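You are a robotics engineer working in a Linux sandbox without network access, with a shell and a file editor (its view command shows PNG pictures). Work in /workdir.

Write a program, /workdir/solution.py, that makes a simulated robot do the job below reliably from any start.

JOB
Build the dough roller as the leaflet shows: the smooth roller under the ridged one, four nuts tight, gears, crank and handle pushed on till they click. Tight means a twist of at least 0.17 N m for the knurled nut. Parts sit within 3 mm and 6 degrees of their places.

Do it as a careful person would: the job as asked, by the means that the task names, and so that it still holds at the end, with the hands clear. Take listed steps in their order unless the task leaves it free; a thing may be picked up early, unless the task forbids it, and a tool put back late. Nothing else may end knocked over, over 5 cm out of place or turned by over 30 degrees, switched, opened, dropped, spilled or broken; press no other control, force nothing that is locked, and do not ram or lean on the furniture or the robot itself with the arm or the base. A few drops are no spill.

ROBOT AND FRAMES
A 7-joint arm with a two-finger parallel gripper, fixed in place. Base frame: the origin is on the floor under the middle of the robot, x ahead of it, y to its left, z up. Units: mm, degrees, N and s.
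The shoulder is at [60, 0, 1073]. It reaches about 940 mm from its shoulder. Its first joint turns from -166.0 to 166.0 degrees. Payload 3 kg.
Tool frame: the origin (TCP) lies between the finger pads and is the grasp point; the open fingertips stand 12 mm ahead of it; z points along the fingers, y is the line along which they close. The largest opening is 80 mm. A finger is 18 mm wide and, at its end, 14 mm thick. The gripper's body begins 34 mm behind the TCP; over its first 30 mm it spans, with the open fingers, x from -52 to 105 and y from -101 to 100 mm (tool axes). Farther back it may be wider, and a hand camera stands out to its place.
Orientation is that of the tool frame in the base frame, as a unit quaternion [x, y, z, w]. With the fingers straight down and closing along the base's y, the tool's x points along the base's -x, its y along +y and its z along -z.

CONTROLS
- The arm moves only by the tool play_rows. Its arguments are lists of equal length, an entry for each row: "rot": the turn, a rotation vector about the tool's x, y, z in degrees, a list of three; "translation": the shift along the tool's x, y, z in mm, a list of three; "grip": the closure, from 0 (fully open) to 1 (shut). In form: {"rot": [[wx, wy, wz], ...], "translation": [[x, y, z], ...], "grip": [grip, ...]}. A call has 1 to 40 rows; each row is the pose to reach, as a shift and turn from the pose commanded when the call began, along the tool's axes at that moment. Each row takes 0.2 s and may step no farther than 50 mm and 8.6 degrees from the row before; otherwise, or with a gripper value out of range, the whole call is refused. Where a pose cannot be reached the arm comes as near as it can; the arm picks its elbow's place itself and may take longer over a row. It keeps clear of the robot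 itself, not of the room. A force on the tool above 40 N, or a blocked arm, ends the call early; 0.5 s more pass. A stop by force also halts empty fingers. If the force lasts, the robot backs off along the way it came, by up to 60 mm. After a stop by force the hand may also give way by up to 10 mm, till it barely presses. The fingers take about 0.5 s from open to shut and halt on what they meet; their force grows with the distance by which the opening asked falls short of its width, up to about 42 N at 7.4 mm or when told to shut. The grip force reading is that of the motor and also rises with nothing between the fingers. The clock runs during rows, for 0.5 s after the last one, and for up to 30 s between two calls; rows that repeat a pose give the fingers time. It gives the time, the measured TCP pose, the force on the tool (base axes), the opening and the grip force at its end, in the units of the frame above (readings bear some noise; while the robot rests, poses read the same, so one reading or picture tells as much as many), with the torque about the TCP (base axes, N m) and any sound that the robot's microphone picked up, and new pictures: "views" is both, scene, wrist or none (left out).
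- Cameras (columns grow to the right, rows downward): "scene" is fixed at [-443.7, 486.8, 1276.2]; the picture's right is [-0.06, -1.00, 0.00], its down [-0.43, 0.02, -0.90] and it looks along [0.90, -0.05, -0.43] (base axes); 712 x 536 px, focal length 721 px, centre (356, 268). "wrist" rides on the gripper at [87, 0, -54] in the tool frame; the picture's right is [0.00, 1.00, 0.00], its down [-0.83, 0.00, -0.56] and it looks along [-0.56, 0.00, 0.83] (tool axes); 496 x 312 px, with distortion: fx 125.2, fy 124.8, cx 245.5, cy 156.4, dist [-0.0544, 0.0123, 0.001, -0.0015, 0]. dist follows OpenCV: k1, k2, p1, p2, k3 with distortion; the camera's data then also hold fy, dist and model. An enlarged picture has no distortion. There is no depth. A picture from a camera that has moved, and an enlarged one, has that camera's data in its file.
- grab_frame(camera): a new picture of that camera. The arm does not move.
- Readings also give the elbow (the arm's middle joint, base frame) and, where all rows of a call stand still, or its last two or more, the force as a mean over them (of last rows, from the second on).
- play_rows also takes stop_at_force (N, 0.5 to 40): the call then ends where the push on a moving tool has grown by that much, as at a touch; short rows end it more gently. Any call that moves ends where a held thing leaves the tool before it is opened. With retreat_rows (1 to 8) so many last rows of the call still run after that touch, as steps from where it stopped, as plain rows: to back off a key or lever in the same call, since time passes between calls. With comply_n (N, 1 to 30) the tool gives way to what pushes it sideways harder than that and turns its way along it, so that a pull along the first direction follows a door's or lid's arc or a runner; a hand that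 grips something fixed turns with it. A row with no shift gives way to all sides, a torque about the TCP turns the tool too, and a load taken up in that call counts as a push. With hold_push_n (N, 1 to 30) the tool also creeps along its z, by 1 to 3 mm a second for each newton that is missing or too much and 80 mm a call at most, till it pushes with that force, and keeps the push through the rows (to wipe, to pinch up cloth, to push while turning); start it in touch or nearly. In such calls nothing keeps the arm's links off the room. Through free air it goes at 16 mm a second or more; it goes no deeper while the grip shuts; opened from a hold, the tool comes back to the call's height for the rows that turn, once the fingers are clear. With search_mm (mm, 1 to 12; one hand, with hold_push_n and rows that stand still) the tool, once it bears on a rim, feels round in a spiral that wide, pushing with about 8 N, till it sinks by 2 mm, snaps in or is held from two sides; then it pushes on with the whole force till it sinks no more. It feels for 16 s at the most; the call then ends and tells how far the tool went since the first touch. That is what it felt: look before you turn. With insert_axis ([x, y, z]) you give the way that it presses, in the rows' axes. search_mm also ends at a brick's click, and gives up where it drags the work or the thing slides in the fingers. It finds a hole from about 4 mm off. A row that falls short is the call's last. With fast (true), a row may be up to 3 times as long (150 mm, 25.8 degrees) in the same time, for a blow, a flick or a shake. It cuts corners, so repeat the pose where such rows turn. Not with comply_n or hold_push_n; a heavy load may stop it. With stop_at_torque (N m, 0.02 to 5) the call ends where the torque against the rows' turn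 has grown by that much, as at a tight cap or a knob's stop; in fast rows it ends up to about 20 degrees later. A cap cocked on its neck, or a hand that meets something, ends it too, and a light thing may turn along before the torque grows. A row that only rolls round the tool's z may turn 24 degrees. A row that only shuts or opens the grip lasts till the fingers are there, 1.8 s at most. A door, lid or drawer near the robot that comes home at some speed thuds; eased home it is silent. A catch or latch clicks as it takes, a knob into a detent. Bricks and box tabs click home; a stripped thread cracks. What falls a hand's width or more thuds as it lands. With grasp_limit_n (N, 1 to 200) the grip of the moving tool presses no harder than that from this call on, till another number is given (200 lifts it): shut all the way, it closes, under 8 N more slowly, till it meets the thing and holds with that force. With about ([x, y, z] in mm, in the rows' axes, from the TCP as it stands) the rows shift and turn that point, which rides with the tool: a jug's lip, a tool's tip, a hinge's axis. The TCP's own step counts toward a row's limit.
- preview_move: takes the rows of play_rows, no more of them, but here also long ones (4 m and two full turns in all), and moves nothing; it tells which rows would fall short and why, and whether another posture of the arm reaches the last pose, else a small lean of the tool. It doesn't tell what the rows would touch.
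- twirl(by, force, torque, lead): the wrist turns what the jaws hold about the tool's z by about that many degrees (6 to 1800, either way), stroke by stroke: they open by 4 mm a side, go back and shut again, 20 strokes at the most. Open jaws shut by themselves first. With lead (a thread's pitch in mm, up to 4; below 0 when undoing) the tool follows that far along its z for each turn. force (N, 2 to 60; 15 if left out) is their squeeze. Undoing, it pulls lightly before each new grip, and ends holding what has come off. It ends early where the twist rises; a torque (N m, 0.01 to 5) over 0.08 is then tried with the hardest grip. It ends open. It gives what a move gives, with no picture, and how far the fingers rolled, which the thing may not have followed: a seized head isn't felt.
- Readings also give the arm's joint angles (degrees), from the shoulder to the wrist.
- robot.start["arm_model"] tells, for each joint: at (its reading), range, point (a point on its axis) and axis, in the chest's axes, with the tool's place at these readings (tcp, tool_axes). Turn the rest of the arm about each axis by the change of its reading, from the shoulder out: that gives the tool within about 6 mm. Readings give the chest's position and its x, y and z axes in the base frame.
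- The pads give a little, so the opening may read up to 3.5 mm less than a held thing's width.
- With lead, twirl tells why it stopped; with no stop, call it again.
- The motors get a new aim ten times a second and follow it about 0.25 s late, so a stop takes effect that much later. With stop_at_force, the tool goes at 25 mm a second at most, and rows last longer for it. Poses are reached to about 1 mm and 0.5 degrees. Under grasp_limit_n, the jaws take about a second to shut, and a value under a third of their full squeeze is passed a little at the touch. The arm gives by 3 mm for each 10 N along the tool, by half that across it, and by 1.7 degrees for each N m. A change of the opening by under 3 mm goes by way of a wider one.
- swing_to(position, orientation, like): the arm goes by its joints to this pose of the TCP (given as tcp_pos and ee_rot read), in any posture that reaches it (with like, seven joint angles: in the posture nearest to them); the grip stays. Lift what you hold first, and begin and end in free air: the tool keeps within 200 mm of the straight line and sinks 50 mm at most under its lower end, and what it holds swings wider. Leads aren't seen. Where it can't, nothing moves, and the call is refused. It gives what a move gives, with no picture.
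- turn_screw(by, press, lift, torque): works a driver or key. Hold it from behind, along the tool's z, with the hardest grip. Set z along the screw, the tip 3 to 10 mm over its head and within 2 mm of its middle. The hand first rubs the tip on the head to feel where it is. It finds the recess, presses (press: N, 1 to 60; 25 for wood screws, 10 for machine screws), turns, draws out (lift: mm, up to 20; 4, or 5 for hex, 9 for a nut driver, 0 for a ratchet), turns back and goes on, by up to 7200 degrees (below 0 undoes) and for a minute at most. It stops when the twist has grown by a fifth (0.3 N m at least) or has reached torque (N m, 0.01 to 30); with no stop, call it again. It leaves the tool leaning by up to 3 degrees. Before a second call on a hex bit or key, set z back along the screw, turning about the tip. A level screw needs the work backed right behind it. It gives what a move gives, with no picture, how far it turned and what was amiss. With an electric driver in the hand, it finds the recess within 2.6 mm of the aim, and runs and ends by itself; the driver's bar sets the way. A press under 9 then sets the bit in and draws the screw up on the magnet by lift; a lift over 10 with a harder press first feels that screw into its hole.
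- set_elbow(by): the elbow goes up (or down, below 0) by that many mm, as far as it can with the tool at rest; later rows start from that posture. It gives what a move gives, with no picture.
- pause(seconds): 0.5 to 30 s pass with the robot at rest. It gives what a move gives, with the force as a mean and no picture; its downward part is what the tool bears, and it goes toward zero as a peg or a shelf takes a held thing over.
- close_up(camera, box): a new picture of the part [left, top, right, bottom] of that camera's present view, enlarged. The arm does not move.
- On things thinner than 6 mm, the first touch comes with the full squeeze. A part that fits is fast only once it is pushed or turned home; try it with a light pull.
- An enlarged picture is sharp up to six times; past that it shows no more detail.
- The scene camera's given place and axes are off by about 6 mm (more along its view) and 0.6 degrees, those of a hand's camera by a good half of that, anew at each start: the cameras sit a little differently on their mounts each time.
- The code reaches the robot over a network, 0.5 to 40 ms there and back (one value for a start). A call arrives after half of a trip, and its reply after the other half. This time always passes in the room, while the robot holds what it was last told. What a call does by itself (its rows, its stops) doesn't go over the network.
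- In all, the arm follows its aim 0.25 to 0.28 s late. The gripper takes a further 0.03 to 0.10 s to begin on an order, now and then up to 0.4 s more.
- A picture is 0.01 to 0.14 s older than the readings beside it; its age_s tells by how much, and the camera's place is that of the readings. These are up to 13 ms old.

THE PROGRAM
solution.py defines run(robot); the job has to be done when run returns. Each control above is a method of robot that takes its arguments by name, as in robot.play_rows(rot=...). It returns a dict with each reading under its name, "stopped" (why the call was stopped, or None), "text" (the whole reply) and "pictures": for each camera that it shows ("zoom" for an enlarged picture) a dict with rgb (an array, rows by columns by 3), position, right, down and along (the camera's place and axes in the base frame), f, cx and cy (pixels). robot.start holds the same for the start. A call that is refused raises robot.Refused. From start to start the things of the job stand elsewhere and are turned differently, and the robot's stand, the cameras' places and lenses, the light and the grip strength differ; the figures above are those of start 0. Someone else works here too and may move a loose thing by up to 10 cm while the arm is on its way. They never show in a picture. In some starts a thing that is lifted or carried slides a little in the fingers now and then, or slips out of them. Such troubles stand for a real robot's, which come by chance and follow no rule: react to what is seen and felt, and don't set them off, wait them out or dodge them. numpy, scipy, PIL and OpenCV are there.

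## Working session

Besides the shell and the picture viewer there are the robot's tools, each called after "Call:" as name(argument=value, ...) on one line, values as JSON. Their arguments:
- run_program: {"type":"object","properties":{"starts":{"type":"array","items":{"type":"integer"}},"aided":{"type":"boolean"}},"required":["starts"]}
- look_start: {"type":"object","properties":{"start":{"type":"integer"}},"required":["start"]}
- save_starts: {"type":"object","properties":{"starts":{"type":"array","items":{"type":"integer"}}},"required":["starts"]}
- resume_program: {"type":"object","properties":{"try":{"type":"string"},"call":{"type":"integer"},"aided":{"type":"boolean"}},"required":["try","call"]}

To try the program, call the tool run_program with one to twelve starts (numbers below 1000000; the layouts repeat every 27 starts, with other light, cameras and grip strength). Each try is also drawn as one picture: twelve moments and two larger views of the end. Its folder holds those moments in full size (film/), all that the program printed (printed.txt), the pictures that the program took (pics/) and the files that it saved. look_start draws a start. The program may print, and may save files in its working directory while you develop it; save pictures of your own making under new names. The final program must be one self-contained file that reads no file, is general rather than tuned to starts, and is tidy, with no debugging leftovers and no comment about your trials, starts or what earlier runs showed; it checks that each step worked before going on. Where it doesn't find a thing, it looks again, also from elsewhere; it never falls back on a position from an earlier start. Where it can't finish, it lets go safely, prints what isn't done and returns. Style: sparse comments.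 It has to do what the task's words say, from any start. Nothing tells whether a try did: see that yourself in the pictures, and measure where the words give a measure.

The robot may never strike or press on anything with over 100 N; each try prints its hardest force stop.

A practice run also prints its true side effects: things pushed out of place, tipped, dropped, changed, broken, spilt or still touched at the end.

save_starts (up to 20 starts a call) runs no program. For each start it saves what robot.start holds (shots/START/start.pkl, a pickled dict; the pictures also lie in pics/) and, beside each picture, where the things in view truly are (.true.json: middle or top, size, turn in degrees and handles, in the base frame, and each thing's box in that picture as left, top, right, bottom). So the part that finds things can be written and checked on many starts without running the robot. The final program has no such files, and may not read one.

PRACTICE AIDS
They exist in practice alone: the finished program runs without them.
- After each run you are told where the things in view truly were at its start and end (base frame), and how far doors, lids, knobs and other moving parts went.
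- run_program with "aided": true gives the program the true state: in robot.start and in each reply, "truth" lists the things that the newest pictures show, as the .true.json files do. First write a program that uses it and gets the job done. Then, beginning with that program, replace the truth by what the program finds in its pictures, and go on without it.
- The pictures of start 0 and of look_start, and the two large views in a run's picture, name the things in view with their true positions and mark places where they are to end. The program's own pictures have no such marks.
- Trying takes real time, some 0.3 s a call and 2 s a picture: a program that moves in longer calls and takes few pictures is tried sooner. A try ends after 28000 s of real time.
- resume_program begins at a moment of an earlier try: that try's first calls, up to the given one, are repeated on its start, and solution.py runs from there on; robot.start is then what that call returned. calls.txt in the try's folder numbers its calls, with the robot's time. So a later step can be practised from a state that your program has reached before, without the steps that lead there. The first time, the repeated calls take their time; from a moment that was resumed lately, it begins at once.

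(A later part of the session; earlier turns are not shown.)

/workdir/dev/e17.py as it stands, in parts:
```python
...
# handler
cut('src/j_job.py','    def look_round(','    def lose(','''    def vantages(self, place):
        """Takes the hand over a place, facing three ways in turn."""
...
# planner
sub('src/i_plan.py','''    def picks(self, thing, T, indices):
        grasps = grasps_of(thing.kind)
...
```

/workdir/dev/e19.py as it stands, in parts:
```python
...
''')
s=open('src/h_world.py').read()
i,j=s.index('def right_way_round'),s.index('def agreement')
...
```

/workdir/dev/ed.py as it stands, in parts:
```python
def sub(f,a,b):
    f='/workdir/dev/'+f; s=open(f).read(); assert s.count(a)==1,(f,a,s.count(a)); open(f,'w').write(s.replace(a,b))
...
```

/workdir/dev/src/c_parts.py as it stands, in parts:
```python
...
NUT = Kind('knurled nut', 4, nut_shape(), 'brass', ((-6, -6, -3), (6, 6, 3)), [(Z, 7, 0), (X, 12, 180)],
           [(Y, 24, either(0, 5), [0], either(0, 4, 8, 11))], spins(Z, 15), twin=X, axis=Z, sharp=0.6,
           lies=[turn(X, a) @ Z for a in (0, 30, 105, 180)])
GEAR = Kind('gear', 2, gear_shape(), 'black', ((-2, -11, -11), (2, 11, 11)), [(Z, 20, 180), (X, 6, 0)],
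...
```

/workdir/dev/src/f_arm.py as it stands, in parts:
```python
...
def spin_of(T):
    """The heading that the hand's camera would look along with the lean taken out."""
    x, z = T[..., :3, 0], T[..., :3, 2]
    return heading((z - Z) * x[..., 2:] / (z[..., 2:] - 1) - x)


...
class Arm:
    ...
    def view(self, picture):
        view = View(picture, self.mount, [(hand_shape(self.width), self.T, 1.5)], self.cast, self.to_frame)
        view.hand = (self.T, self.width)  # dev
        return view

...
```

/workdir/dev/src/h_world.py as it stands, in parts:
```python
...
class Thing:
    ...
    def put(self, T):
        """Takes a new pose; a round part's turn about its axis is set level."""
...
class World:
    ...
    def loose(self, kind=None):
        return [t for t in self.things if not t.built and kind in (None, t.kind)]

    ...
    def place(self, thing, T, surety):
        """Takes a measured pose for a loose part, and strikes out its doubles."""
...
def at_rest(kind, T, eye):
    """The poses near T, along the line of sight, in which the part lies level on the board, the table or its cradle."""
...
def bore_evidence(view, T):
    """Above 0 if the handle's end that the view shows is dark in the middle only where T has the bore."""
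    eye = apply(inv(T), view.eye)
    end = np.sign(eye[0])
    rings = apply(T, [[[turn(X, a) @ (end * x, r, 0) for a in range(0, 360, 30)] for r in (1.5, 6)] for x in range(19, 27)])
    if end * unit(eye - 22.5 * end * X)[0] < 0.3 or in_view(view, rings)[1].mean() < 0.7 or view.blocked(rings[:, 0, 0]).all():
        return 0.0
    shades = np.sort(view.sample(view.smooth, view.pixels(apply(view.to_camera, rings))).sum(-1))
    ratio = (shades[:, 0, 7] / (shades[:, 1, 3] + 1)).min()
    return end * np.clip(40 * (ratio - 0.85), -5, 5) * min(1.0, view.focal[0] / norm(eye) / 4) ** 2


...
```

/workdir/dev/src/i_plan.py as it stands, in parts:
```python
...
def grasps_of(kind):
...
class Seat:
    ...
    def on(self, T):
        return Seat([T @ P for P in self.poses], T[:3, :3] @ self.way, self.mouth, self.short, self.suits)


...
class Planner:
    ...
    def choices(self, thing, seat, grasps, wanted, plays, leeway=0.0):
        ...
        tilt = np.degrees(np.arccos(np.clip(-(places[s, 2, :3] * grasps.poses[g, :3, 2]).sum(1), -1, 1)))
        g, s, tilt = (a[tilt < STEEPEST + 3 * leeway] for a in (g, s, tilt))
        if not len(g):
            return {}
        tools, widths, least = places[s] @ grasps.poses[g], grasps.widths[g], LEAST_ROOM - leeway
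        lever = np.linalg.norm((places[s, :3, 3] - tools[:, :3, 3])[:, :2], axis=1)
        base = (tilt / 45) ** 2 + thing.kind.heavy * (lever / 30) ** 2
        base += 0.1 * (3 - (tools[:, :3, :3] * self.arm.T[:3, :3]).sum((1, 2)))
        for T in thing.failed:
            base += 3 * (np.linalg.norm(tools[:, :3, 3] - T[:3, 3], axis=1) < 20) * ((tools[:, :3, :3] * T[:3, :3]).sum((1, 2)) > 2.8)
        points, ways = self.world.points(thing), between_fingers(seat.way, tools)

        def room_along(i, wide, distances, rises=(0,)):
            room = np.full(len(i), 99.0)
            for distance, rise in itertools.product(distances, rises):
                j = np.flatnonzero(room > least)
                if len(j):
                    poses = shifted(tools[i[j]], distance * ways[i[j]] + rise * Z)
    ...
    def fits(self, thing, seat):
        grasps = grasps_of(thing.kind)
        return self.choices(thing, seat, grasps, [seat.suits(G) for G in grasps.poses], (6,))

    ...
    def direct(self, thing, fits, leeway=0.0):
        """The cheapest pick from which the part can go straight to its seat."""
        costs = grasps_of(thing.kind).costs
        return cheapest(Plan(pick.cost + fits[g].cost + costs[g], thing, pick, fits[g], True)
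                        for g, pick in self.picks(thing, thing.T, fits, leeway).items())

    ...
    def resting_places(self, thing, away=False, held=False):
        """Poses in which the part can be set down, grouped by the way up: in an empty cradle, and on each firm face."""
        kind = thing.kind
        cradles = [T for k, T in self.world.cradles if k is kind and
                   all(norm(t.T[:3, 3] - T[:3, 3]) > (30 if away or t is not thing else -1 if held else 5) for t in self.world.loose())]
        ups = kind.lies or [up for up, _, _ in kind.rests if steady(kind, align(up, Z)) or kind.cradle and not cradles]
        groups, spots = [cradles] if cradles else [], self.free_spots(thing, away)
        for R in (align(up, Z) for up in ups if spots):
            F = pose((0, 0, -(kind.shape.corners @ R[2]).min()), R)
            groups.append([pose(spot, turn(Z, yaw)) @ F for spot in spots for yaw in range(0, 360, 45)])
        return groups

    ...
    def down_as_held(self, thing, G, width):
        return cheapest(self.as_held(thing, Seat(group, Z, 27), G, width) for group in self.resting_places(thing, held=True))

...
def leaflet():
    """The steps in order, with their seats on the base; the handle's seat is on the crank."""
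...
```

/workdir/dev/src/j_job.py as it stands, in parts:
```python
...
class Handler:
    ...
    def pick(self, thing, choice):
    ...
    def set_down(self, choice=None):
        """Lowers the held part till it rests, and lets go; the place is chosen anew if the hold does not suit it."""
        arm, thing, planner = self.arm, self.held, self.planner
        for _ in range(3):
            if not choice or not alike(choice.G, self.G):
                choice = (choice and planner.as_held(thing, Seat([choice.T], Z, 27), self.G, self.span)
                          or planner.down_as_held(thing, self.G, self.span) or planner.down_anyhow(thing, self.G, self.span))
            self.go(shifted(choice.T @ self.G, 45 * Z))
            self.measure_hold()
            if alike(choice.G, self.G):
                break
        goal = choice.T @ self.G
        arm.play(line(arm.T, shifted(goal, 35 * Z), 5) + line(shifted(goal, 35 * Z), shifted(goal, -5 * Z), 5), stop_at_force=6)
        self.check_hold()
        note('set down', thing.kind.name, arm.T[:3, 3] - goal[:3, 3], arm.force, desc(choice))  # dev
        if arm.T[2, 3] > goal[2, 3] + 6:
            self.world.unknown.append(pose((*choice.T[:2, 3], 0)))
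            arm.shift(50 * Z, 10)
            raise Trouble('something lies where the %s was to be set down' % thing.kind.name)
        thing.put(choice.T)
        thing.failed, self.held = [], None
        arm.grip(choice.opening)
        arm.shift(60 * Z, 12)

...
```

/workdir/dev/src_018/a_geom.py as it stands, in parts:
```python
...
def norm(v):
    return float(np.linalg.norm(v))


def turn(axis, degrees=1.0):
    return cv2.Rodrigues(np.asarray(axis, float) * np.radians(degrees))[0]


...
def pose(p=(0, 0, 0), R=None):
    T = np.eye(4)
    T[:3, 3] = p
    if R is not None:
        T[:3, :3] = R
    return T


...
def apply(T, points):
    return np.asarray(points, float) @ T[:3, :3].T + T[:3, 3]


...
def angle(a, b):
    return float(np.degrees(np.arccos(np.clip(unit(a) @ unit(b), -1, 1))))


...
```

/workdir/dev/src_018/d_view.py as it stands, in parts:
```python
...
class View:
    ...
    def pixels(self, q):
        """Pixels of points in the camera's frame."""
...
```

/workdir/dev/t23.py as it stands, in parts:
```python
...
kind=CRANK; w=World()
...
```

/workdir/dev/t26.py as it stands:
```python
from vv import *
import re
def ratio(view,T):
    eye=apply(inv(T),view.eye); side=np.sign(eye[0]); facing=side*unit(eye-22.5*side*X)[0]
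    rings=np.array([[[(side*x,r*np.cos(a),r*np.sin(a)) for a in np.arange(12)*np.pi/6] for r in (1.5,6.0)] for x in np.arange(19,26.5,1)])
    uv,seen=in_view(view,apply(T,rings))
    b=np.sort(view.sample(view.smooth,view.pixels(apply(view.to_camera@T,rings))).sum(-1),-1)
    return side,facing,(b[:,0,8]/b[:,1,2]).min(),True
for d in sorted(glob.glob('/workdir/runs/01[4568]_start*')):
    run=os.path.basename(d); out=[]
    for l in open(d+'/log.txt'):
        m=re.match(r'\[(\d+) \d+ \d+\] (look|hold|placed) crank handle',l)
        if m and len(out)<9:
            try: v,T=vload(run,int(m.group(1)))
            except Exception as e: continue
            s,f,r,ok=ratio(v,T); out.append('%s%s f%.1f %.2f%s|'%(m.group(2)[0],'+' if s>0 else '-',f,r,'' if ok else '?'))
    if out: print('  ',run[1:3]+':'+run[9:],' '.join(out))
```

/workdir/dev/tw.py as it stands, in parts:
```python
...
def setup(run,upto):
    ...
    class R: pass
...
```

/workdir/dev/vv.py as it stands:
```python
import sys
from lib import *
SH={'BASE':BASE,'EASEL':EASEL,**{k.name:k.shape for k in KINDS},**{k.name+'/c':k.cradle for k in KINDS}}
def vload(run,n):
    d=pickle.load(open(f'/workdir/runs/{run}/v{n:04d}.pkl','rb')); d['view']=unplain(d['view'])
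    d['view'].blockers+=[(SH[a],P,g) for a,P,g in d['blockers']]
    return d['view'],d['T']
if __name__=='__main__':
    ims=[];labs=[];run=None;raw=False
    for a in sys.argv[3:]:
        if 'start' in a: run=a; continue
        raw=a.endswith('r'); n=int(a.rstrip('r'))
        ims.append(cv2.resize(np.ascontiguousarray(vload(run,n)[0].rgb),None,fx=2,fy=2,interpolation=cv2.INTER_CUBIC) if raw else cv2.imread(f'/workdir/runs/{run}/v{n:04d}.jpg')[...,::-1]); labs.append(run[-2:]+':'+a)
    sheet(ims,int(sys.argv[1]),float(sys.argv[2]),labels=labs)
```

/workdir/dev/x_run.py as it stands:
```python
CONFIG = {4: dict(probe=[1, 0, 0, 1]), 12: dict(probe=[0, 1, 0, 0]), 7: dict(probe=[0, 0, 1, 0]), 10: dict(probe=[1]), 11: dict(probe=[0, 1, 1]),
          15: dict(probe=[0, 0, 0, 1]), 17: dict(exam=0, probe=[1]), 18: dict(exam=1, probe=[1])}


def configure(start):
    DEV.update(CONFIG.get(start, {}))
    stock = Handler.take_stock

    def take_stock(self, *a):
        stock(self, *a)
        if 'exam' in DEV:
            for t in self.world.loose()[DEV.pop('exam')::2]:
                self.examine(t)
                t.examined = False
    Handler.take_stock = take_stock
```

```bash
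cd /workdir/dev; python build.py x_run.py; sed -i 's/b\[:,0,8\]\/b\[:,1,2\]/b[:,0,7]\/(b[:,1,3]+1)/' t26.py; cat tw.py; python t26.py 2>&1 | cut -c1-200 | head -50; cat src/d_view.py | sed -n 1,75p
```

```text
2541 lines
from lib import *
import pickle,time
def setup(run,upto):
    s=int(run.split('start')[-1])
    class R: pass
    R.start=pickle.load(open(f'/workdir/shots/{s}/start.pkl','rb'))
    d=pickle.load(open(f'/workdir/runs/{run}/survey.pkl','rb')); frame=d.get('kit',d.get('frame'))
    arm=Arm(R); arm.rebase(frame); w=World(); P=Planner(arm,w)
    for n,T in pickle.load(open(f'/tmp/things_{run}.pkl','rb')):
        k=[k for k in KINDS if k.name==n][0]
        w.things.append(Thing(k,T)); w.things[-1].untouched=True; w.note_cradle(w.things[-1])
    for k,s in leaflet()[:upto]:
        if k is not NUT: w.things.remove(w.loose(k)[0])
        w.things.append(Thing(k,s.poses[0],built=True))
    return arm,w,P
   14:0 l+ f0.5 0.92| h+ f0.8 0.96| h+ f0.8 0.96| p+ f0.5 1.00|
   14:1 l+ f0.4 0.97| h+ f0.7 0.95| h+ f0.7 0.97| p+ f0.5 1.08|
   14:7 l+ f0.4 0.97| h+ f0.7 0.95| h+ f0.7 0.96| p+ f0.4 1.04|
   14:8 l+ f0.5 0.68| l- f0.4 0.98| h- f0.7 0.96| h- f0.8 0.91| h- f0.8 0.91| h- f0.8 0.92| h- f0.8 0.90| p+ f0.5 0.80|
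   15:0 l+ f0.5 0.97| h+ f0.8 0.98| h+ f0.7 0.96| p+ f0.3 0.96|
   15:1 l+ f0.5 0.93| h+ f0.7 0.96| h+ f0.7 0.97| p+ f0.3 0.97|
   15:14 l+ f0.4 0.90| h+ f0.7 0.98| h+ f0.7 0.99| p+ f0.3 0.98|
   15:8 l+ f0.4 0.95| h+ f0.8 0.96| h+ f0.8 0.97| p+ f0.3 0.97|
   15:9 l+ f0.5 0.96| h+ f0.7 0.99| h+ f0.7 1.02| p+ f0.3 0.97|
   16:13 l+ f0.5 0.93| h+ f0.8 0.96| h+ f0.8 0.97| p+ f0.3 0.97|
   16:15 l+ f0.4 0.96| h+ f0.7 0.97| h+ f0.7 0.99| p+ f0.3 1.00|
   16:16 l+ f0.4 0.93| h+ f0.8 0.97| h+ f0.8 0.98| p+ f0.3 0.96|
   18:10 l+ f0.5 0.62| h+ f0.7 0.55| h+ f0.7 0.76| h+ f0.7 0.70| h+ f0.7 0.79| l+ f0.4 0.64| h+ f0.7 0.50| h+ f0.7 0.52| l+ f0.5 1.00|
   18:12 l+ f0.5 0.63| l+ f0.6 0.99| l+ f0.4 1.00| h+ f0.9 1.05| h+ f0.9 0.99| p+ f0.3 0.96|
   18:15 l+ f0.4 0.91| h+ f0.7 0.98| h+ f0.7 0.97| p+ f0.3 0.93|
   18:18 l- f0.4 0.96| h- f0.7 0.94| h- f0.7 0.94| h- f0.7 0.95| l+ f0.5 0.98| h+ f0.9 1.04| h+ f0.9 1.00| p+ f0.3 0.97|
   18:4 l+ f0.4 0.96| h+ f0.8 0.98| h+ f0.8 0.99| p+ f0.3 0.96|
# ---------------------------------------------------------------- pictures


class View:
    """A picture with its camera; mount corrects the camera's given place."""

    def __init__(self, picture, mount=None, blockers=(), cast=None, to_frame=np.eye(4)):
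        self.rgb = np.asarray(picture['rgb'])[..., :3]
        self.height, self.width = self.rgb.shape[:2]
        axes = np.column_stack([picture[k] for k in ('right', 'down', 'along')])
        self.given = to_frame @ pose(picture['position'], Rotation.from_matrix(axes).as_matrix())
        self.focal = np.array([picture['f'], picture.get('fy', picture['f'])], float)
        self.centre = np.array([picture['cx'], picture['cy']], float) - 0.5
        self.dist = np.asarray(picture.get('dist', np.zeros(5)), float)
        self.blockers, self.cast = list(blockers), cast
        self.correct(np.eye(4) if mount is None else mount)
        self._smooth = None

    def correct(self, mount):
        self.T = self.given @ mount
        self.eye = self.T[:3, 3]
        self.to_camera = inv(self.T)

    @property
    def smooth(self):
        """Brightness and two colour differences."""
        if self._smooth is None:
            mix = np.array([[1 / 3, 1 / 3, 1 / 3], [-1.3, 0, 1.3], [-0.7, 1.4, -0.7]])
            self._smooth = cv2.GaussianBlur(cv2.transform(np.sqrt(self.rgb.astype(np.float32) + 8) * 16, mix), (0, 0), 0.8)
        return self._smooth

    def pixels(self, q):
        """Pixels of points in the camera's frame."""
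        xy = q[..., :2] / np.maximum(q[..., 2:], 1.0)
        if self.dist.any():
            k1, k2, p1, p2, k3 = self.dist
            xy = np.clip(xy, -4, 4)
            x, y = xy[..., 0], xy[..., 1]
            r2 = x * x + y * y
            gain = 1 + r2 * (k1 + r2 * (k2 + r2 * k3))
            xy = np.stack([x * gain + 2 * p1 * x * y + p2 * (r2 + 2 * x * x),
                           y * gain + p1 * (r2 + 2 * y * y) + 2 * p2 * x * y], -1)
        return xy * self.focal + self.centre

    def project(self, points):
        return self.pixels(apply(self.to_camera, points))

    def inside(self, uv, margin=3):
        return ((uv > margin) & (uv < np.array([self.width, self.height]) - 1 - margin)).all(-1)

    def rays(self, uv):
        K = np.array([[self.focal[0], 0, self.centre[0]], [0, self.focal[1], self.centre[1]], [0, 0, 1]])
        xy = cv2.undistortPointsIter(np.asarray(uv, float).reshape(-1, 1, 2), K, self.dist, None, None,
                                     (cv2.TERM_CRITERIA_COUNT, 25, 0)).reshape(-1, 2)
        return unit(np.column_stack([xy, np.ones(len(xy))]) @ self.T[:3, :3].T)

    def blocked(self, points, count=None):
        hidden = np.zeros(len(points), bool)
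        for shape, T, grow in self.blockers[:count]:
            back = inv(T)
            hidden |= shape.hides(apply(back, self.eye), apply(back, points), grow)
        return hidden

    def sample(self, image, uv):
        uv = uv.astype(np.float32)
        flat = uv.reshape(len(uv), -1, 2)
        out = cv2.remap(image, flat[..., 0], flat[..., 1], cv2.INTER_LINEAR, borderMode=cv2.BORDER_REPLICATE)
        return out.reshape(uv.shape[:-1] + image.shape[2:])

    def find_edges(self, uv, normals, reach):
        """Offset along each normal to the likeliest edge, and that edge's contrast."""
        steps = np.arange(-2 * int(reach + 3), 2 * int(reach + 3) + 1) * 0.5
        along = normals[:, ::-1] * [1, -1]
        grid = (uv[:, None, None] + steps[None, :, None, None] * normals[:, None, None]
                + np.array([-1.2, 0, 1.2])[None, None, :, None] * along[:, None, None])
```

```bash
cd /workdir/dev; sed -i 's/)))\.sum(-1),-1)/)))[...,0],-1)/; s/b\[:,0,7\]\/(b\[:,1,3\]+1)/b[:,0,7]\/b[:,1,3]/' t26.py; grep -n "b=np" t26.py; python t26.py 2>&1 | cut -c1-200 | head -50
```

```text
7:    b=np.sort(view.sample(view.smooth,view.pixels(apply(view.to_camera@T,rings)))[...,0],-1)
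   14:0 l+ f0.5 0.95| h+ f0.8 1.06| h+ f0.8 1.08| p+ f0.5 0.99|
   14:1 l+ f0.4 0.94| h+ f0.7 1.04| h+ f0.7 1.06| p+ f0.5 1.04|
   14:7 l+ f0.4 0.91| h+ f0.7 1.04| h+ f0.7 1.05| p+ f0.4 1.04|
   14:8 l+ f0.5 0.79| l- f0.4 0.94| h- f0.7 0.97| h- f0.8 1.00| h- f0.8 1.00| h- f0.8 0.99| h- f0.8 0.99| p+ f0.5 0.93|
   15:0 l+ f0.5 0.94| h+ f0.8 1.07| h+ f0.7 1.05| p+ f0.3 1.02|
   15:1 l+ f0.5 0.93| h+ f0.7 1.07| h+ f0.7 1.05| p+ f0.3 1.02|
   15:14 l+ f0.4 0.93| h+ f0.7 1.03| h+ f0.7 1.02| p+ f0.3 1.06|
   15:8 l+ f0.4 0.92| h+ f0.8 1.04| h+ f0.8 1.04| p+ f0.3 1.02|
   15:9 l+ f0.5 0.92| h+ f0.7 1.02| h+ f0.7 1.01| p+ f0.3 1.05|
   16:13 l+ f0.5 0.93| h+ f0.8 1.06| h+ f0.8 1.07| p+ f0.3 1.05|
   16:15 l+ f0.4 0.93| h+ f0.7 1.06| h+ f0.7 1.05| p+ f0.3 1.03|
   16:16 l+ f0.4 0.93| h+ f0.8 1.03| h+ f0.8 1.03| p+ f0.3 1.02|
   18:10 l+ f0.5 0.75| h+ f0.7 0.57| h+ f0.7 0.55| h+ f0.7 0.56| h+ f0.7 0.52| l+ f0.4 0.76| h+ f0.7 0.57| h+ f0.7 0.60| l+ f0.5 0.94|
   18:12 l+ f0.5 0.77| l+ f0.6 1.08| l+ f0.4 1.04| h+ f0.9 1.12| h+ f0.9 1.10| p+ f0.3 1.05|
   18:15 l+ f0.4 0.92| h+ f0.7 1.04| h+ f0.7 1.05| p+ f0.3 1.04|
   18:18 l- f0.4 0.91| h- f0.7 0.97| h- f0.7 0.99| h- f0.7 0.98| l+ f0.5 0.95| h+ f0.9 1.05| h+ f0.9 1.08| p+ f0.3 1.01|
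   18:4 l+ f0.4 0.95| h+ f0.8 1.04| h+ f0.8 1.05| p+ f0.3 1.03|
```

```bash
cd /workdir/dev; python - <<'E'
from ed import *
sub('src/h_world.py',"view.pixels(apply(view.to_camera, rings))).sum(-1))","view.pixels(apply(view.to_camera, rings)))[..., 0])")
sub('src/h_world.py',"(shades[:, 0, 7] / (shades[:, 1, 3] + 1)).min()","(shades[:, 0, 7] / shades[:, 1, 3]).min()")
E
python build.py x_run.py
cat > t27.py <<'E'
from tw import *
def desc(c):
    t=c.tool
    return 'c%.1f tilt%.0f lean(%+.1f %+.1f) spin%.0f z%.0f op%.0f up(%s)|'%(c.cost,angle(t[:3,2],-Z),t[0,2],t[1,2],spin_of(t),t[2,3],c.opening,np.round(c.T[:3,2],2))
arm,w,P=setup('016_start11',14)
k,s=leaflet()[14]
for th in w.loose(NUT)[:3]: w.things.remove(th)
th=w.loose(NUT)[0]
t=time.time(); fits=P.fits(th,s.on(w.base)); print('fits',len(fits),time.time()-t, len(grasps_of(NUT).poses))
# held axially, then flagged upside down
plan=P.plan([th],fits); G=NUT.twin@plan.pick.G
c=P.down_as_held(th,G,24); print('down',desc(c),c.T[:3,3]); th.put(c.T)
for i in range(6):
    t=time.time(); plan=P.plan([th],fits); print(th.T[:3,3],np.round(th.T[:3,2],2),'t %.0f'%(time.time()-t), plan and (plan.final,plan.pick.G[:3,3],desc(plan.pick),desc(plan.place)))
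    if not plan or plan.final: break
    T=plan.place.T
    th.put(T)
    rests=at_rest(NUT,T,T[:3,3]+[0,0,200.]); print('   rests',[np.round(R[:3,2],2) for R in rests])
    if rests: th.put(rests[0])
E
python t27.py
```

```text
2541 lines
fits 1 0.2776978015899658 458
down c1.3 tilt0 lean(-0.0 -0.0) spin45 z15 op30 up([-0. -0. -1.])| [190.  40.   7.]
[190.  40.   7.] [ 0.  0. -1.] t 14 None
```

```bash
cd /workdir/dev; sed -i 's/for a in (0, 30, 105, 180)/for a in (0, 45, 111, 180)/' src/c_parts.py; python build.py x_run.py; python t27.py
```

```text
2541 lines
fits 1 0.3191697597503662 458
down c1.3 tilt0 lean(-0.0 -0.0) spin45 z15 op30 up([-0. -0. -1.])| [190.  40.   7.]
[190.  40.   7.] [ 0.  0. -1.] t 6 (False, array([  5.,   0., -11.]), 'c2.4 tilt45 lean(-0.5 +0.5) spin-45 z18 op39 up([ 0.  0. -1.])|', 'c0.7 tilt24 lean(-0.0 -0.4) spin-90 z22 op39 up([-0.   -0.93 -0.36])|')
   rests [array([-0., -1., -0.])]
[-230.  -140.    11.8] [-0. -1.  0.] t 4 (False, array([5., 0., 8.]), 'c0.5 tilt0 lean(-0.0 +0.0) spin90 z17 op39 up([-0. -1.  0.])|', 'c1.1 tilt45 lean(-0.7 +0.0) spin-0 z22 op39 up([-0.71  0.    0.71])|')
   rests []
[-230.   -140.     13.08] [-0.71  0.    0.71] t 0 (True, array([0., 0., 8.]), 'c2.2 tilt45 lean(+0.7 -0.0) spin180 z19 op39 up([-0.71  0.    0.71])|', 'c1.6 tilt0 lean(+0.0 +0.0) spin45 z156 op30 up([0. 0. 1.])|')
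```

```bash
cd /workdir/dev; sed -i 's/for a in (0, 45, 111, 180)/for a in (0, 39, 111, 180)/' src/c_parts.py; python - <<'E'
from ed import *
sub('src/j_job.py',"""        thing.put(choice.T)
        thing.failed""","""        settled = at_rest(thing.kind, choice.T, choice.T[:3, 3] + 100 * Z)
        thing.put(min(settled, key=lambda T: norm(T - choice.T), default=choice.T))
        thing.failed""")
E
python build.py x_run.py; python t27.py; cat mock.py | head -70
```

```text
2542 lines
fits 1 0.43911051750183105 458
down c1.3 tilt0 lean(-0.0 -0.0) spin45 z15 op30 up([-0. -0. -1.])| [190.  40.   7.]
[190.  40.   7.] [ 0.  0. -1.] t 5 (False, array([  5.,   0., -11.]), 'c2.4 tilt45 lean(-0.5 +0.5) spin-45 z18 op39 up([ 0.  0. -1.])|', 'c0.7 tilt24 lean(-0.0 -0.4) spin-90 z22 op39 up([-0.   -0.93 -0.36])|')
   rests [array([-0., -1., -0.])]
[-230.  -140.    11.8] [-0. -1.  0.] t 4 (False, array([5., 0., 8.]), 'c0.5 tilt0 lean(-0.0 +0.0) spin90 z17 op39 up([-0. -1.  0.])|', 'c1.6 tilt51 lean(+0.8 -0.0) spin180 z22 op39 up([ 0.63 -0.    0.78])|')
   rests [array([ 0., -0.,  1.])]
[-390. -140.    7.] [0. 0. 1.] t 0 (True, array([0., 0., 8.]), 'c1.3 tilt0 lean(+0.0 +0.0) spin45 z15 op39 up([0. 0. 1.])|', 'c1.6 tilt0 lean(+0.0 +0.0) spin45 z156 op30 up([0. 0. 1.])|')
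import sys,pickle,time,glob,traceback
from lib import *
import lib
G_=vars(lib)
run_name=sys.argv[1]; verbose=len(sys.argv)>2
s=int(run_name.split('start')[-1])
start=pickle.load(open(f'/workdir/shots/{s}/start.pkl','rb'))
things=pickle.load(open(f'/tmp/things_{run_name}.pkl','rb'))
d=pickle.load(open(f'/workdir/runs/{run_name}/survey.pkl','rb')); frame=d.get('kit',d.get('frame'))
_state={'calls':0,'time':0.0}
def _fmt(a):
    if isinstance(a,(float,np.floating)): return '%.2f'%a
    if isinstance(a,(tuple,list)): return '('+' '.join(map(_fmt,a))+')'
    return str(a)
def note(*a):
    if verbose or a[0] in('hemmed','TROUBLE','swing','elbow','COLLIDE','SLOW') or (a[0]=='plan' and not a[2]): print('[%d %.0f]'%(_state['calls'],_state['time']),*map(_fmt,a))
def desc(c):
    t=c.tool
    return 'c%.1f tilt%.0f lean(%+.1f %+.1f) spin%.0f z%.0f op%.0f sh%.0f |'%(c.cost,angle(t[:3,2],-Z),t[0,2],t[1,2],spin_of(t),t[2,3],c.opening,c.short)
G_.update(_state=_state,note=note,desc=desc,show=lambda *a:None,tail=lambda a:'',DEV={'variant':0,'skip':()},dev_steps=lambda s:s,spoil=lambda k,g:g,probe=lambda *a:False)
class Refused(Exception): pass
class Robot:
    Refused=Refused
    def __init__(s):
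        s.start=start; s.T=pose(start['tcp_pos'],Rotation.from_quat(start['ee_rot']).as_matrix()); s.w=80; s.next=0; s.b=None; s.cpu=time.process_time(); s.target=None; s.q=np.array(start['joint angles'])
    def reply(s,stopped=None,text=''):
        _state['calls']+=1
        dt=time.process_time()-s.cpu
        if dt>8: note('SLOW',dt)
        _state['time']+=min(dt,30)
        a=s.b.arm; q,room,_=a.kinematics.solve(a.to_frame@s.T); s.q=q[0]
        if room[0]<0: note('COLLIDE','out of reach',room[0],(a.to_frame@s.T)[:3,3])
        s.cpu=time.process_time()
        return {'time_s':_state['time'],'tcp_pos':s.T[:3,3].tolist(),'ee_rot':Rotation.from_matrix(s.T[:3,:3]).as_quat().tolist(),'grip_width':s.w,'wrist_force':[0,0,0],'moment':[0,0,0],'joint angles':s.q.tolist(),'stopped':stopped,'text':text,"joints allow a turn about the tool's z of":[121-s.q[6],-100]}
    def play_rows(s,rot,translation,grip,**o):
        t0=time.process_time()
        assert 1<=len(rot)<=40
        P=[s.T@pose(t,turn(r)) for r,t in zip(rot,translation)]
        for A,B in zip([s.T]+P,P):
            D=inv(A)@B; rv=rotvec(D)
            if norm(D[:3,3])>50 or (norm(rv)>8.6 and not(norm(rv[:2])<1e-3 and norm(rv)<24)): raise Refused('row %s %s'%(D[:3,3],rv))
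        b=s.b; a=b.arm
        w=max(80*(1-grip[-1]),s.next if grip[-1]==1 else 0)
        if b.world.things:
            K=np.array([a.to_frame@T for T in P]); pts=b.world.points(b.held,s.target)
            r=hand_room(pts,K,w,w).min()
            if r<0.3 and 'stop_at_force' not in o and s.stop is None and traceback.extract_stack()[-4].name!='set_down': note('COLLIDE','hand',r,K[-1][:3,3],[f.name for f in traceback.extract_stack()[-7:-1]])
            if b.held and not any(f.name in('advance','start_nut','click_on','pick','set_down') for f in traceback.extract_stack()):
                r=load_room(pts,K@inv(b.G),b.held.shape).min()
                if r<2: note('COLLIDE','load',b.held.kind.name,r,K[-1][:3,3],[f.name for f in traceback.extract_stack()[-7:-1]])
        s.w=w+(0.1*(_state['calls']%16) if any(f.name=='cinch' for f in traceback.extract_stack()) else 0); _state['time']+=0.5+0.2*len(P)
        s.T=P[-1]; stopped=None; text=''
        if b.held and 'stop_at_force' in o and s.stop is not None:
            goal,way=s.stop; left=((a.to_frame@s.T)[:3,3]-goal[:3,3])@way
            if left<0: s.T=inv(a.to_frame)@shifted(a.to_frame@s.T,-left*way); stopped='force'; text='heard: snap' if o['stop_at_force']>7 else ''
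        s.cpu+=time.process_time()-t0
        return s.reply(stopped,text)
    stop=None
    def twirl(s,**k):
        a=s.b.arm; T=a.to_frame@s.T; T[2,3]=max(T[2,3]-5,156); s.T=inv(a.to_frame)@T; _state['time']+=40
        return s.reply(text='stopped: the twist at the wrist rose to the torque asked for')
    def pause(s,**k):
        _state['calls']+=1; return {'moment':[0,0,0.25]}
    def close_up(s,**k):
        _state['calls']+=1; return {'pictures':{'zoom':start['pictures']['wrist']}}
    def grab_frame(s,**k): return {'pictures':{'wrist':start['pictures']['wrist']}}
R=Robot()
def calibrate(arm): arm.rebase(frame)
def update(world,views,spots,heights=(0,-10),thorough=False):
    if not world.things:
```

```bash
cd /workdir/dev; (for r in 014_start8 014_start3 016_start7; do echo == $r; timeout 280 python mock.py $r 2>&1 | cut -c1-220 | tail -12; done > /tmp/m1.txt &  for r in 014_start0 016_start4 016_start11; do echo == $r; timeout 280 python mock.py $r 2>&1 | cut -c1-220| tail -12; done > /tmp/m2.txt; wait); cat /tmp/m1.txt /tmp/m2.txt
```

```text
== 014_start8
[17 13] hemmed knurled nut [207.85  -7.33   6.96] True
[18 17] SLOW 39.18
[31 67] hemmed knurled nut [186.9   51.82   7.02] True
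[32 70] SLOW 28.70
[407 731] plan knurled nut False 24.00 [ 5.  0. 11.] c0.9 tilt5 lean(-0.1 +0.1) spin-0 z6 op39 sh0 | c0.1 tilt0 lean(+0.0 +0.0) spin60 z18 op39 sh0 |
[408 734] SLOW 12.05
[453 829] SLOW 11.47
[475 873] SLOW 12.62
[496 919] SLOW 9.77
014_start8 calls 542 time 996 real 184 built 19
== 014_start3
[17 12] hemmed knurled nut [-75.96 117.64   7.09] True
[18 14] SLOW 31.95
[31 67] plan outlet ramp False 44.00 [-45.   0.  -3.] c2.3 tilt30 lean(-0.1 +0.5) spin-79 z22 op59 sh0 | c2.0 tilt30 lean(+0.4 +0.4) spin-135 z22 op59 sh0 |
[34 77] plan outlet ramp False 44.00 [-45.   0.  -3.] c1.9 tilt30 lean(-0.1 +0.5) spin-79 z22 op59 sh0 | c2.0 tilt30 lean(+0.4 +0.4) spin-135 z22 op59 sh0 |
[403 704] plan knurled nut False 24.00 [ 0.  0. 11.] c0.9 tilt15 lean(-0.1 -0.2) spin75 z18 op39 sh0 | c0.9 tilt15 lean(-0.1 -0.2) spin75 z18 op39 sh0 |
[404 706] SLOW 32.43
[406 738] plan knurled nut False 24.00 [ 0.  0. 11.] c0.8 tilt15 lean(-0.1 -0.2) spin75 z18 op39 sh0 | c0.9 tilt15 lean(-0.1 -0.2) spin75 z18 op39 sh0 |
[457 840] SLOW 13.88
[478 886] SLOW 12.16
[499 929] SLOW 8.04
014_start3 calls 545 time 1003 real 178 built 19
== 016_start7
[17 13] hemmed knurled nut [136.1   66.36   6.99] True
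[18 17] SLOW 43.12
[31 67] hemmed knurled nut [160.06  -2.77   6.97] True
[32 70] SLOW 40.34
[407 727] plan knurled nut False 24.00 [ 0.  0. 11.] c0.8 tilt15 lean(+0.1 +0.2) spin75 z18 op39 sh0 | c0.4 tilt24 lean(+0.0 -0.4) spin90 z21 op39 sh0 |
[408 730] SLOW 16.03
[410 748] plan knurled nut False 24.00 [ 0.  0. 11.] c0.8 tilt15 lean(+0.1 +0.2) spin75 z18 op39 sh0 | c0.4 tilt24 lean(+0.0 -0.4) spin90 z21 op39 sh0 |
016_start7 calls 559 time 989 real 174 built 19
== 014_start0
[17 12] hemmed knurled nut [-32.11 123.52   7.05] True
[18 15] SLOW 25.05
[439 750] SLOW 13.58
[460 795] SLOW 15.99
[480 839] plan roller crank False 64.30 [ 21.  -20.5  10. ] c1.0 tilt16 lean(+0.3 -0.1) spin1 z29 op79 sh0 | c0.8 tilt15 lean(-0.3 -0.0) spin180 z19 op79 sh0 |
[481 845] SLOW 13.52
[483 860] plan roller crank False 64.30 [ 21.  -20.5  10. ] c0.6 tilt16 lean(+0.3 -0.1) spin1 z29 op79 sh0 | c0.8 tilt15 lean(-0.3 -0.0) spin180 z19 op79 sh0 |
014_start0 calls 541 time 959 real 137 built 19
== 016_start4
[375 627] plan knurled nut False 24.00 [ 5.  0. 11.] c0.9 tilt15 lean(+0.1 +0.2) spin60 z18 op39 sh0 | c0.3 tilt24 lean(+0.0 -0.4) spin90 z24 op39 sh0 |
[376 630] SLOW 31.65
[378 661] plan knurled nut False 24.00 [ 5.  0. 11.] c0.9 tilt15 lean(+0.1 +0.2) spin60 z18 op39 sh0 | c0.3 tilt24 lean(+0.0 -0.4) spin90 z24 op39 sh0 |
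[439 768] SLOW 14.78
[460 815] SLOW 17.53
[481 866] SLOW 8.95
016_start4 calls 527 time 944 real 142 built 19
== 016_start11
[17 12] hemmed knurled nut [137.65 -35.75   7.  ] True
[18 16] SLOW 49.53
[439 763] SLOW 15.27
[460 811] SLOW 15.05
016_start11 calls 527 time 935 real 161 built 19
```

```bash
cd /workdir/dev; python - <<'E'
from ed import *
sub('src/i_plan.py',"""        for T in thing.failed:
""","""        if thing.kind is NUT:
            base += 3 * (np.abs(np.abs(places[s, 2, 2]) - 0.5) < 0.45)
        for T in thing.failed:
""")
sub('src/i_plan.py',"""            groups.append([pose(spot, turn(Z, yaw)) @ F for spot in spots for yaw in range(0, 360, 45)])""",
"""            on_end = kind.axis is not None and abs(R[2] @ kind.axis) > 0.99
            groups.append([pose(spot, turn(Z, yaw)) @ F for spot in spots for yaw in range(0, 360, 360 if on_end else 45)])""")
E
python build.py x_run.py; cat > t28.py <<'E'
from tw import *
def desc(c):
    t=c.tool
    return 'c%.1f tilt%.0f lean(%+.1f %+.1f) spin%.0f z%.0f op%.0f up(%s)|'%(c.cost,angle(t[:3,2],-Z),t[0,2],t[1,2],spin_of(t),t[2,3],c.opening,np.round(c.T[:3,2],2))
for run in ('014_start8','014_start3','016_start7','016_start4'):
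    arm,w,P=setup(run,11)
    k,s=leaflet()[14]
    fits=P.fits(w.loose(NUT)[0],s.on(w.base))
    for th in w.loose(NUT):
        t=time.time(); d=P.direct(th,fits); plan=d or P.plan([th],fits)
        print(run,th.T[:3,3],th.T[:3,2],'r %.0f'%norm((th.T[:3,3]-arm.kinematics.shoulder)[:2]),'t %.0f'%(time.time()-t),plan and (plan.final,desc(plan.pick),desc(plan.place)))
E
python t28.py
```

```text
2545 lines
014_start8 [414.96 -19.05   6.98] [0. 0. 1.] r 776 t 0 (True, 'c1.3 tilt0 lean(-0.0 -0.0) spin90 z15 op39 up([0. 0. 1.])|', 'c1.6 tilt0 lean(+0.0 +0.0) spin90 z156 op30 up([0. 0. 1.])|')
014_start8 [207.85  -7.33   6.96] [0. 0. 1.] r 651 t 0 (True, 'c1.3 tilt0 lean(-0.0 -0.0) spin105 z15 op39 up([0. 0. 1.])|', 'c1.6 tilt0 lean(+0.0 +0.0) spin90 z156 op30 up([0. 0. 1.])|')
014_start8 [186.9   51.82   7.02] [0. 0. 1.] r 690 t 5 (False, 'c0.1 tilt0 lean(-0.0 -0.0) spin75 z18 op39 up([0. 0. 1.])|', 'c0.1 tilt0 lean(+0.0 +0.0) spin90 z18 op39 up([0. 0. 1.])|')
014_start8 [ 448.19 -101.69   -4.47] [ 0.06 -0.05  1.  ] r 748 t 2 (False, 'c1.0 tilt5 lean(-0.1 +0.1) spin180 z6 op39 up([ 0.06 -0.05  1.  ])|', 'c0.1 tilt0 lean(+0.0 +0.0) spin90 z18 op39 up([0. 0. 1.])|')
014_start3 [178.58 -25.97   7.17] [ 0. -0.  1.] r 574 t 0 (True, 'c1.2 tilt0 lean(-0.0 +0.0) spin30 z15 op39 up([ 0. -0.  1.])|', 'c1.6 tilt0 lean(+0.0 +0.0) spin45 z156 op30 up([0. 0. 1.])|')
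014_start3 [-75.96 117.64   7.09] [-0.  0.  1.] r 690 t 5 (False, 'c1.1 tilt15 lean(+0.3 -0.1) spin165 z18 op39 up([-0.  0.  1.])|', 'c0.9 tilt15 lean(-0.2 -0.2) spin45 z18 op39 up([0. 0. 1.])|')
014_start3 [ 419.25 -113.17    6.99] [0. 0. 1.] r 624 t 0 (True, 'c1.3 tilt0 lean(-0.0 -0.0) spin15 z15 op39 up([0. 0. 1.])|', 'c1.6 tilt0 lean(+0.0 +0.0) spin45 z156 op30 up([0. 0. 1.])|')
014_start3 [ 386.54 -166.36    7.06] [-0. -0.  1.] r 563 t 0 (True, 'c1.2 tilt0 lean(+0.0 +0.0) spin45 z15 op39 up([-0. -0.  1.])|', 'c1.6 tilt0 lean(+0.0 +0.0) spin45 z156 op30 up([0. 0. 1.])|')
016_start7 [214.2   43.39   6.98] [0. 0. 1.] r 670 t 0 (True, 'c1.3 tilt0 lean(-0.0 -0.0) spin45 z15 op39 up([0. 0. 1.])|', 'c1.6 tilt0 lean(+0.0 +0.0) spin45 z156 op30 up([0. 0. 1.])|')
016_start7 [420.45  94.66   7.02] [0. 0. 1.] r 818 t 4 (False, 'c0.9 tilt15 lean(+0.1 +0.2) spin75 z18 op39 up([0. 0. 1.])|', 'c0.8 tilt15 lean(+0.2 +0.2) spin45 z18 op39 up([0. 0. 1.])|')
016_start7 [136.1   66.36   6.99] [ 0. -0.  1.] r 664 t 17 (False, 'c3.1 tilt15 lean(-0.1 -0.2) spin75 z18 op39 up([ 0. -0.  1.])|', 'c0.9 tilt15 lean(-0.2 -0.2) spin45 z18 op39 up([0. 0. 1.])|')
016_start7 [160.06  -2.77   6.97] [ 0. -0.  1.] r 607 t 0 (True, 'c2.1 tilt0 lean(-0.0 +0.0) spin-150 z15 op39 up([ 0. -0.  1.])|', 'c1.6 tilt0 lean(+0.0 +0.0) spin45 z156 op30 up([0. 0. 1.])|')
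016_start4 [ 366.56 -188.63    7.03] [0. 0. 1.] r 604 t 0 (True, 'c1.2 tilt0 lean(-0.0 -0.0) spin45 z15 op39 up([0. 0. 1.])|', 'c1.6 tilt0 lean(+0.0 +0.0) spin45 z156 op30 up([0. 0. 1.])|')
016_start4 [ 227.16 -101.47    7.03] [0. 0. 1.] r 591 t 0 (True, 'c1.2 tilt0 lean(-0.0 -0.0) spin45 z15 op39 up([0. 0. 1.])|', 'c1.6 tilt0 lean(+0.0 +0.0) spin45 z156 op30 up([0. 0. 1.])|')
016_start4 [ 204.53 -209.69    7.04] [0. 0. 1.] r 486 t 0 (True, 'c1.2 tilt0 lean(-0.0 -0.0) spin45 z15 op39 up([0. 0. 1.])|', 'c1.6 tilt0 lean(+0.0 +0.0) spin45 z156 op30 up([0. 0. 1.])|')
016_start4 [440.95  60.03   6.98] [ 0. -0.  1.] r 842 t 6 (False, 'c0.9 tilt15 lean(+0.2 +0.2) spin45 z18 op39 up([ 0. -0.  1.])|', 'c0.9 tilt15 lean(+0.2 +0.2) spin45 z18 op39 up([0. 0. 1.])|')
```

```bash
cd /workdir/dev; ls /workdir/runs/018_start1[78]/exam*.pkl /workdir/runs/018_start10/exam*.pkl | wc -l; cat lib.py | head -60; sed -n 75,170p src/d_view.py
```

```text
109
import glob,os
for _f in sorted(glob.glob('/workdir/dev/src/*.py')):
    exec(compile(open(_f).read(),_f,'exec'))
from ld import *
np.set_printoptions(precision=2,suppress=True,linewidth=170)
def draw(view,items,sc=2,crop=None):
    im=cv2.resize(np.ascontiguousarray(view.rgb),None,fx=sc,fy=sc,interpolation=cv2.INTER_CUBIC)
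    for shape,T in items:
        p,uv,n,w=seen_edges(view,shape,view.to_camera@T)
        for (u,v) in (uv+.5)*sc-.5: cv2.circle(im,(int(round(u*8)),int(round(v*8))),9,(255,0,255),-1,cv2.LINE_AA,3)
    return im
def note(*a): print(*a)
def keep(*a): pass
def unplain(t):
    if isinstance(t,dict) and 'view' in t:
        v=View.__new__(View); v.cast=None; v.__dict__.update(t['view']); v._smooth=None
        v.blockers=[(hand_shape(v.hand[1]),v.hand[0],1.5)] if hasattr(v,'hand') else []
        return v
    if isinstance(t,list): return [unplain(a) for a in t]
    if isinstance(t,dict): return {k:unplain(v) for k,v in t.items()}
    return t
def kept(run,name):
    return unplain(pickle.load(open(glob.glob(f'/workdir/runs/{run}*/{name}.pkl')[0],'rb')))
import json
def truth(s):
    s=int(str(s).split('start')[-1]); L={}
    for f in glob.glob(f'/workdir/shots/{s}/pics/*.true.json'):
        for t in json.load(open(f))['things']: L[(t['name'],tuple(t['centre']))]=t
    return list(L.values())

def survey_data(r,n=14):
    d=kept(r,'survey')
    if 'kit' in d:
        cal=kept(r,'calibration')
        for v in cal+d['views']:
            m=inv(v.given)@v.T; v.given=inv(d['kit'])@v.given; v.correct(m); v.blockers=[(b[0],inv(d['kit'])@b[1],b[2]) for b in v.blockers]
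        c=board_colour(cal)
        for v in d['views']: v.cast=c
    return d['views'][:n],d.get('kit',d.get('frame'))

def pic_of(run,n,kind='zoom'):
    f=glob.glob(f'/workdir/runs/{run}/pics/{n:03d}_{kind}.png')[0]
    d=json.load(open(f[:-4]+'.json')); d['rgb']=cv2.imread(f)[...,::-1].copy(); return d
def zooms(run): return sorted(int(os.path.basename(f)[:3]) for f in glob.glob(f'/workdir/runs/{run}/pics/*_zoom.png'))
def call_map(run):
    cs=[int(l.split()[0]) for l in open(f'/workdir/runs/{run}/calls.txt') if 'close_up' in l]
    return dict(zip(cs,zooms(run)))
                + np.array([-1.2, 0, 1.2])[None, None, :, None] * along[:, None, None])
        profile = self.sample(self.smooth, grid).mean(2)
        slope = np.linalg.norm(profile[:, 2:] - profile[:, :-2], axis=2)
        left, mid, right = slope[:, :-2], slope[:, 1:-1], slope[:, 2:]
        at = steps[2:-2]
        merit = np.where((mid >= left) & (mid > right), np.sqrt(mid), 0) * np.exp(-(at / reach) ** 2)
        i, best = np.arange(len(uv)), merit.argmax(1)
        l, m, r = left[i, best], mid[i, best], right[i, best]
        fine = np.clip(0.25 * (r - l) / np.maximum(2 * m - l - r, 1e-3), -0.25, 0.25)
        return at[best] + fine, np.where(merit[i, best] > 0, m, 0)


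def seen_edges(view, shape, M, world=None):
    """The shape's edge points that the view shows; M takes the shape to the camera."""
    points, ways, weights = shape.outline(inv(M)[:3, 3])
    q = apply(M, points)
    uv = view.pixels(q)
    along = view.pixels(apply(M, points + 0.1 * ways)) - uv
    keep = view.inside(uv) & (q[:, 2] > 10) & (np.linalg.norm(along, axis=1) > 0.025 * view.focal[0] / np.abs(q[:, 2]))
    if view.blockers and keep.any():
        keep &= ~view.blocked(apply(view.T, q))
    return points[keep], uv[keep], unit(along[keep])[:, ::-1] * [1, -1], weights[keep]


class Fit:
    """Parameters x, the share of edges found, their spread in pixels, and how well x is fixed."""

    def __init__(self, x, share, spread, count, sigma):
        self.x, self.share, self.spread, self.count, self.sigma = x, share, spread, count, sigma


def fit_edges(terms, loose, reaches=(4, 3, 2, 1.2, 0.8, 0.6), x0=None):
    """Fits parameters to edges. A term is (view, shape, f), where f(x) takes the shape to the camera."""
    loose = np.asarray(loose, float)
    x = np.zeros(len(loose)) if x0 is None else np.array(x0, float)
    result = Fit(x, 0.0, 9.0, 0, loose)
    for reach in reaches:
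        J, e, w, prior, scale = [], [], [], [], []
        for view, shape, place in terms:
            M = place(x)
            points, uv, normals, weights = seen_edges(view, shape, M)
            if len(points) < 3:
                continue
            pixels = max(1.5, reach * view.focal[0] / np.median(apply(M, points)[:, 2]))
            offset, contrast = view.find_edges(uv, normals, min(pixels, 30))
            J.append(np.column_stack([((view.pixels(apply(place(x + d), points)) - uv) * normals).sum(1) / 0.01
                                      for d in 0.01 * np.eye(len(x))]))
            e.append(offset)
            w.append(weights * np.clip((contrast - 0.8) / 4, 0, 1))
            prior.append(weights)
            scale.append(np.full(len(uv), pixels))
        if not J:
            return result
        J = np.vstack(J)
        e, w, prior, scale = (np.concatenate(a) for a in (e, w, prior, scale))
        dx = np.zeros(len(x))
        for width in (1.0, 0.6, 0.35, 0.35):
            robust = w / (1 + ((e - J @ dx) / np.maximum(width * scale, 0.7)) ** 2) ** 2
            H = (J.T * robust) @ J / 4 + np.diag(loose ** -2.0)
            dx = np.linalg.solve(H, J.T @ (robust * e) / 4 - x / loose ** 2)
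        x = x + dx
        left = np.abs(e - J @ dx)
        near = np.clip(2.0 - left, 0, 1)
        result = Fit(x, float((w * near).sum() / prior.sum()),
                     float(np.sqrt((w * near * left ** 2).sum() / max((w * near).sum(), 1e-9))),
                     int(len(e)), np.sqrt(np.diag(np.linalg.inv(H))))
    return result


def best_fit(terms, loose, tries=0, good=0.88, **options):
    """Fits from further starting points while too few of the edges are found."""
    loose, dice = np.asarray(loose, float), np.random.default_rng(0)
    best = fit_edges(terms, loose, **options)
    for k in range(tries):
        if best.share > good:
            break
        kick = dice.normal(size=len(loose)) * loose
        x0 = best.x + kick * (dice.random(len(loose)) < 0.4) if k % 2 else kick * 0.8
        fit = fit_edges(terms, loose, x0=x0, **options)
        best = max(best, fit, key=lambda f: f.share - 0.004 * ((f.x / loose) ** 2).sum())
    return best


def fit_pose(views, shape, T, loose=(8, 8, 8, 8, 8, 8), frame=None, **options):
    """Refines the pose T; loose gives the freedom along and about the axes of frame."""
    frame = pose(T[:3, 3]) if frame is None else frame
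    within = inv(frame) @ T
    result = best_fit([(v, shape, lambda x, v=v: v.to_camera @ frame @ twist(x) @ within) for v in views], loose, **options)
    result.T = frame @ twist(result.x) @ within
    return result
```

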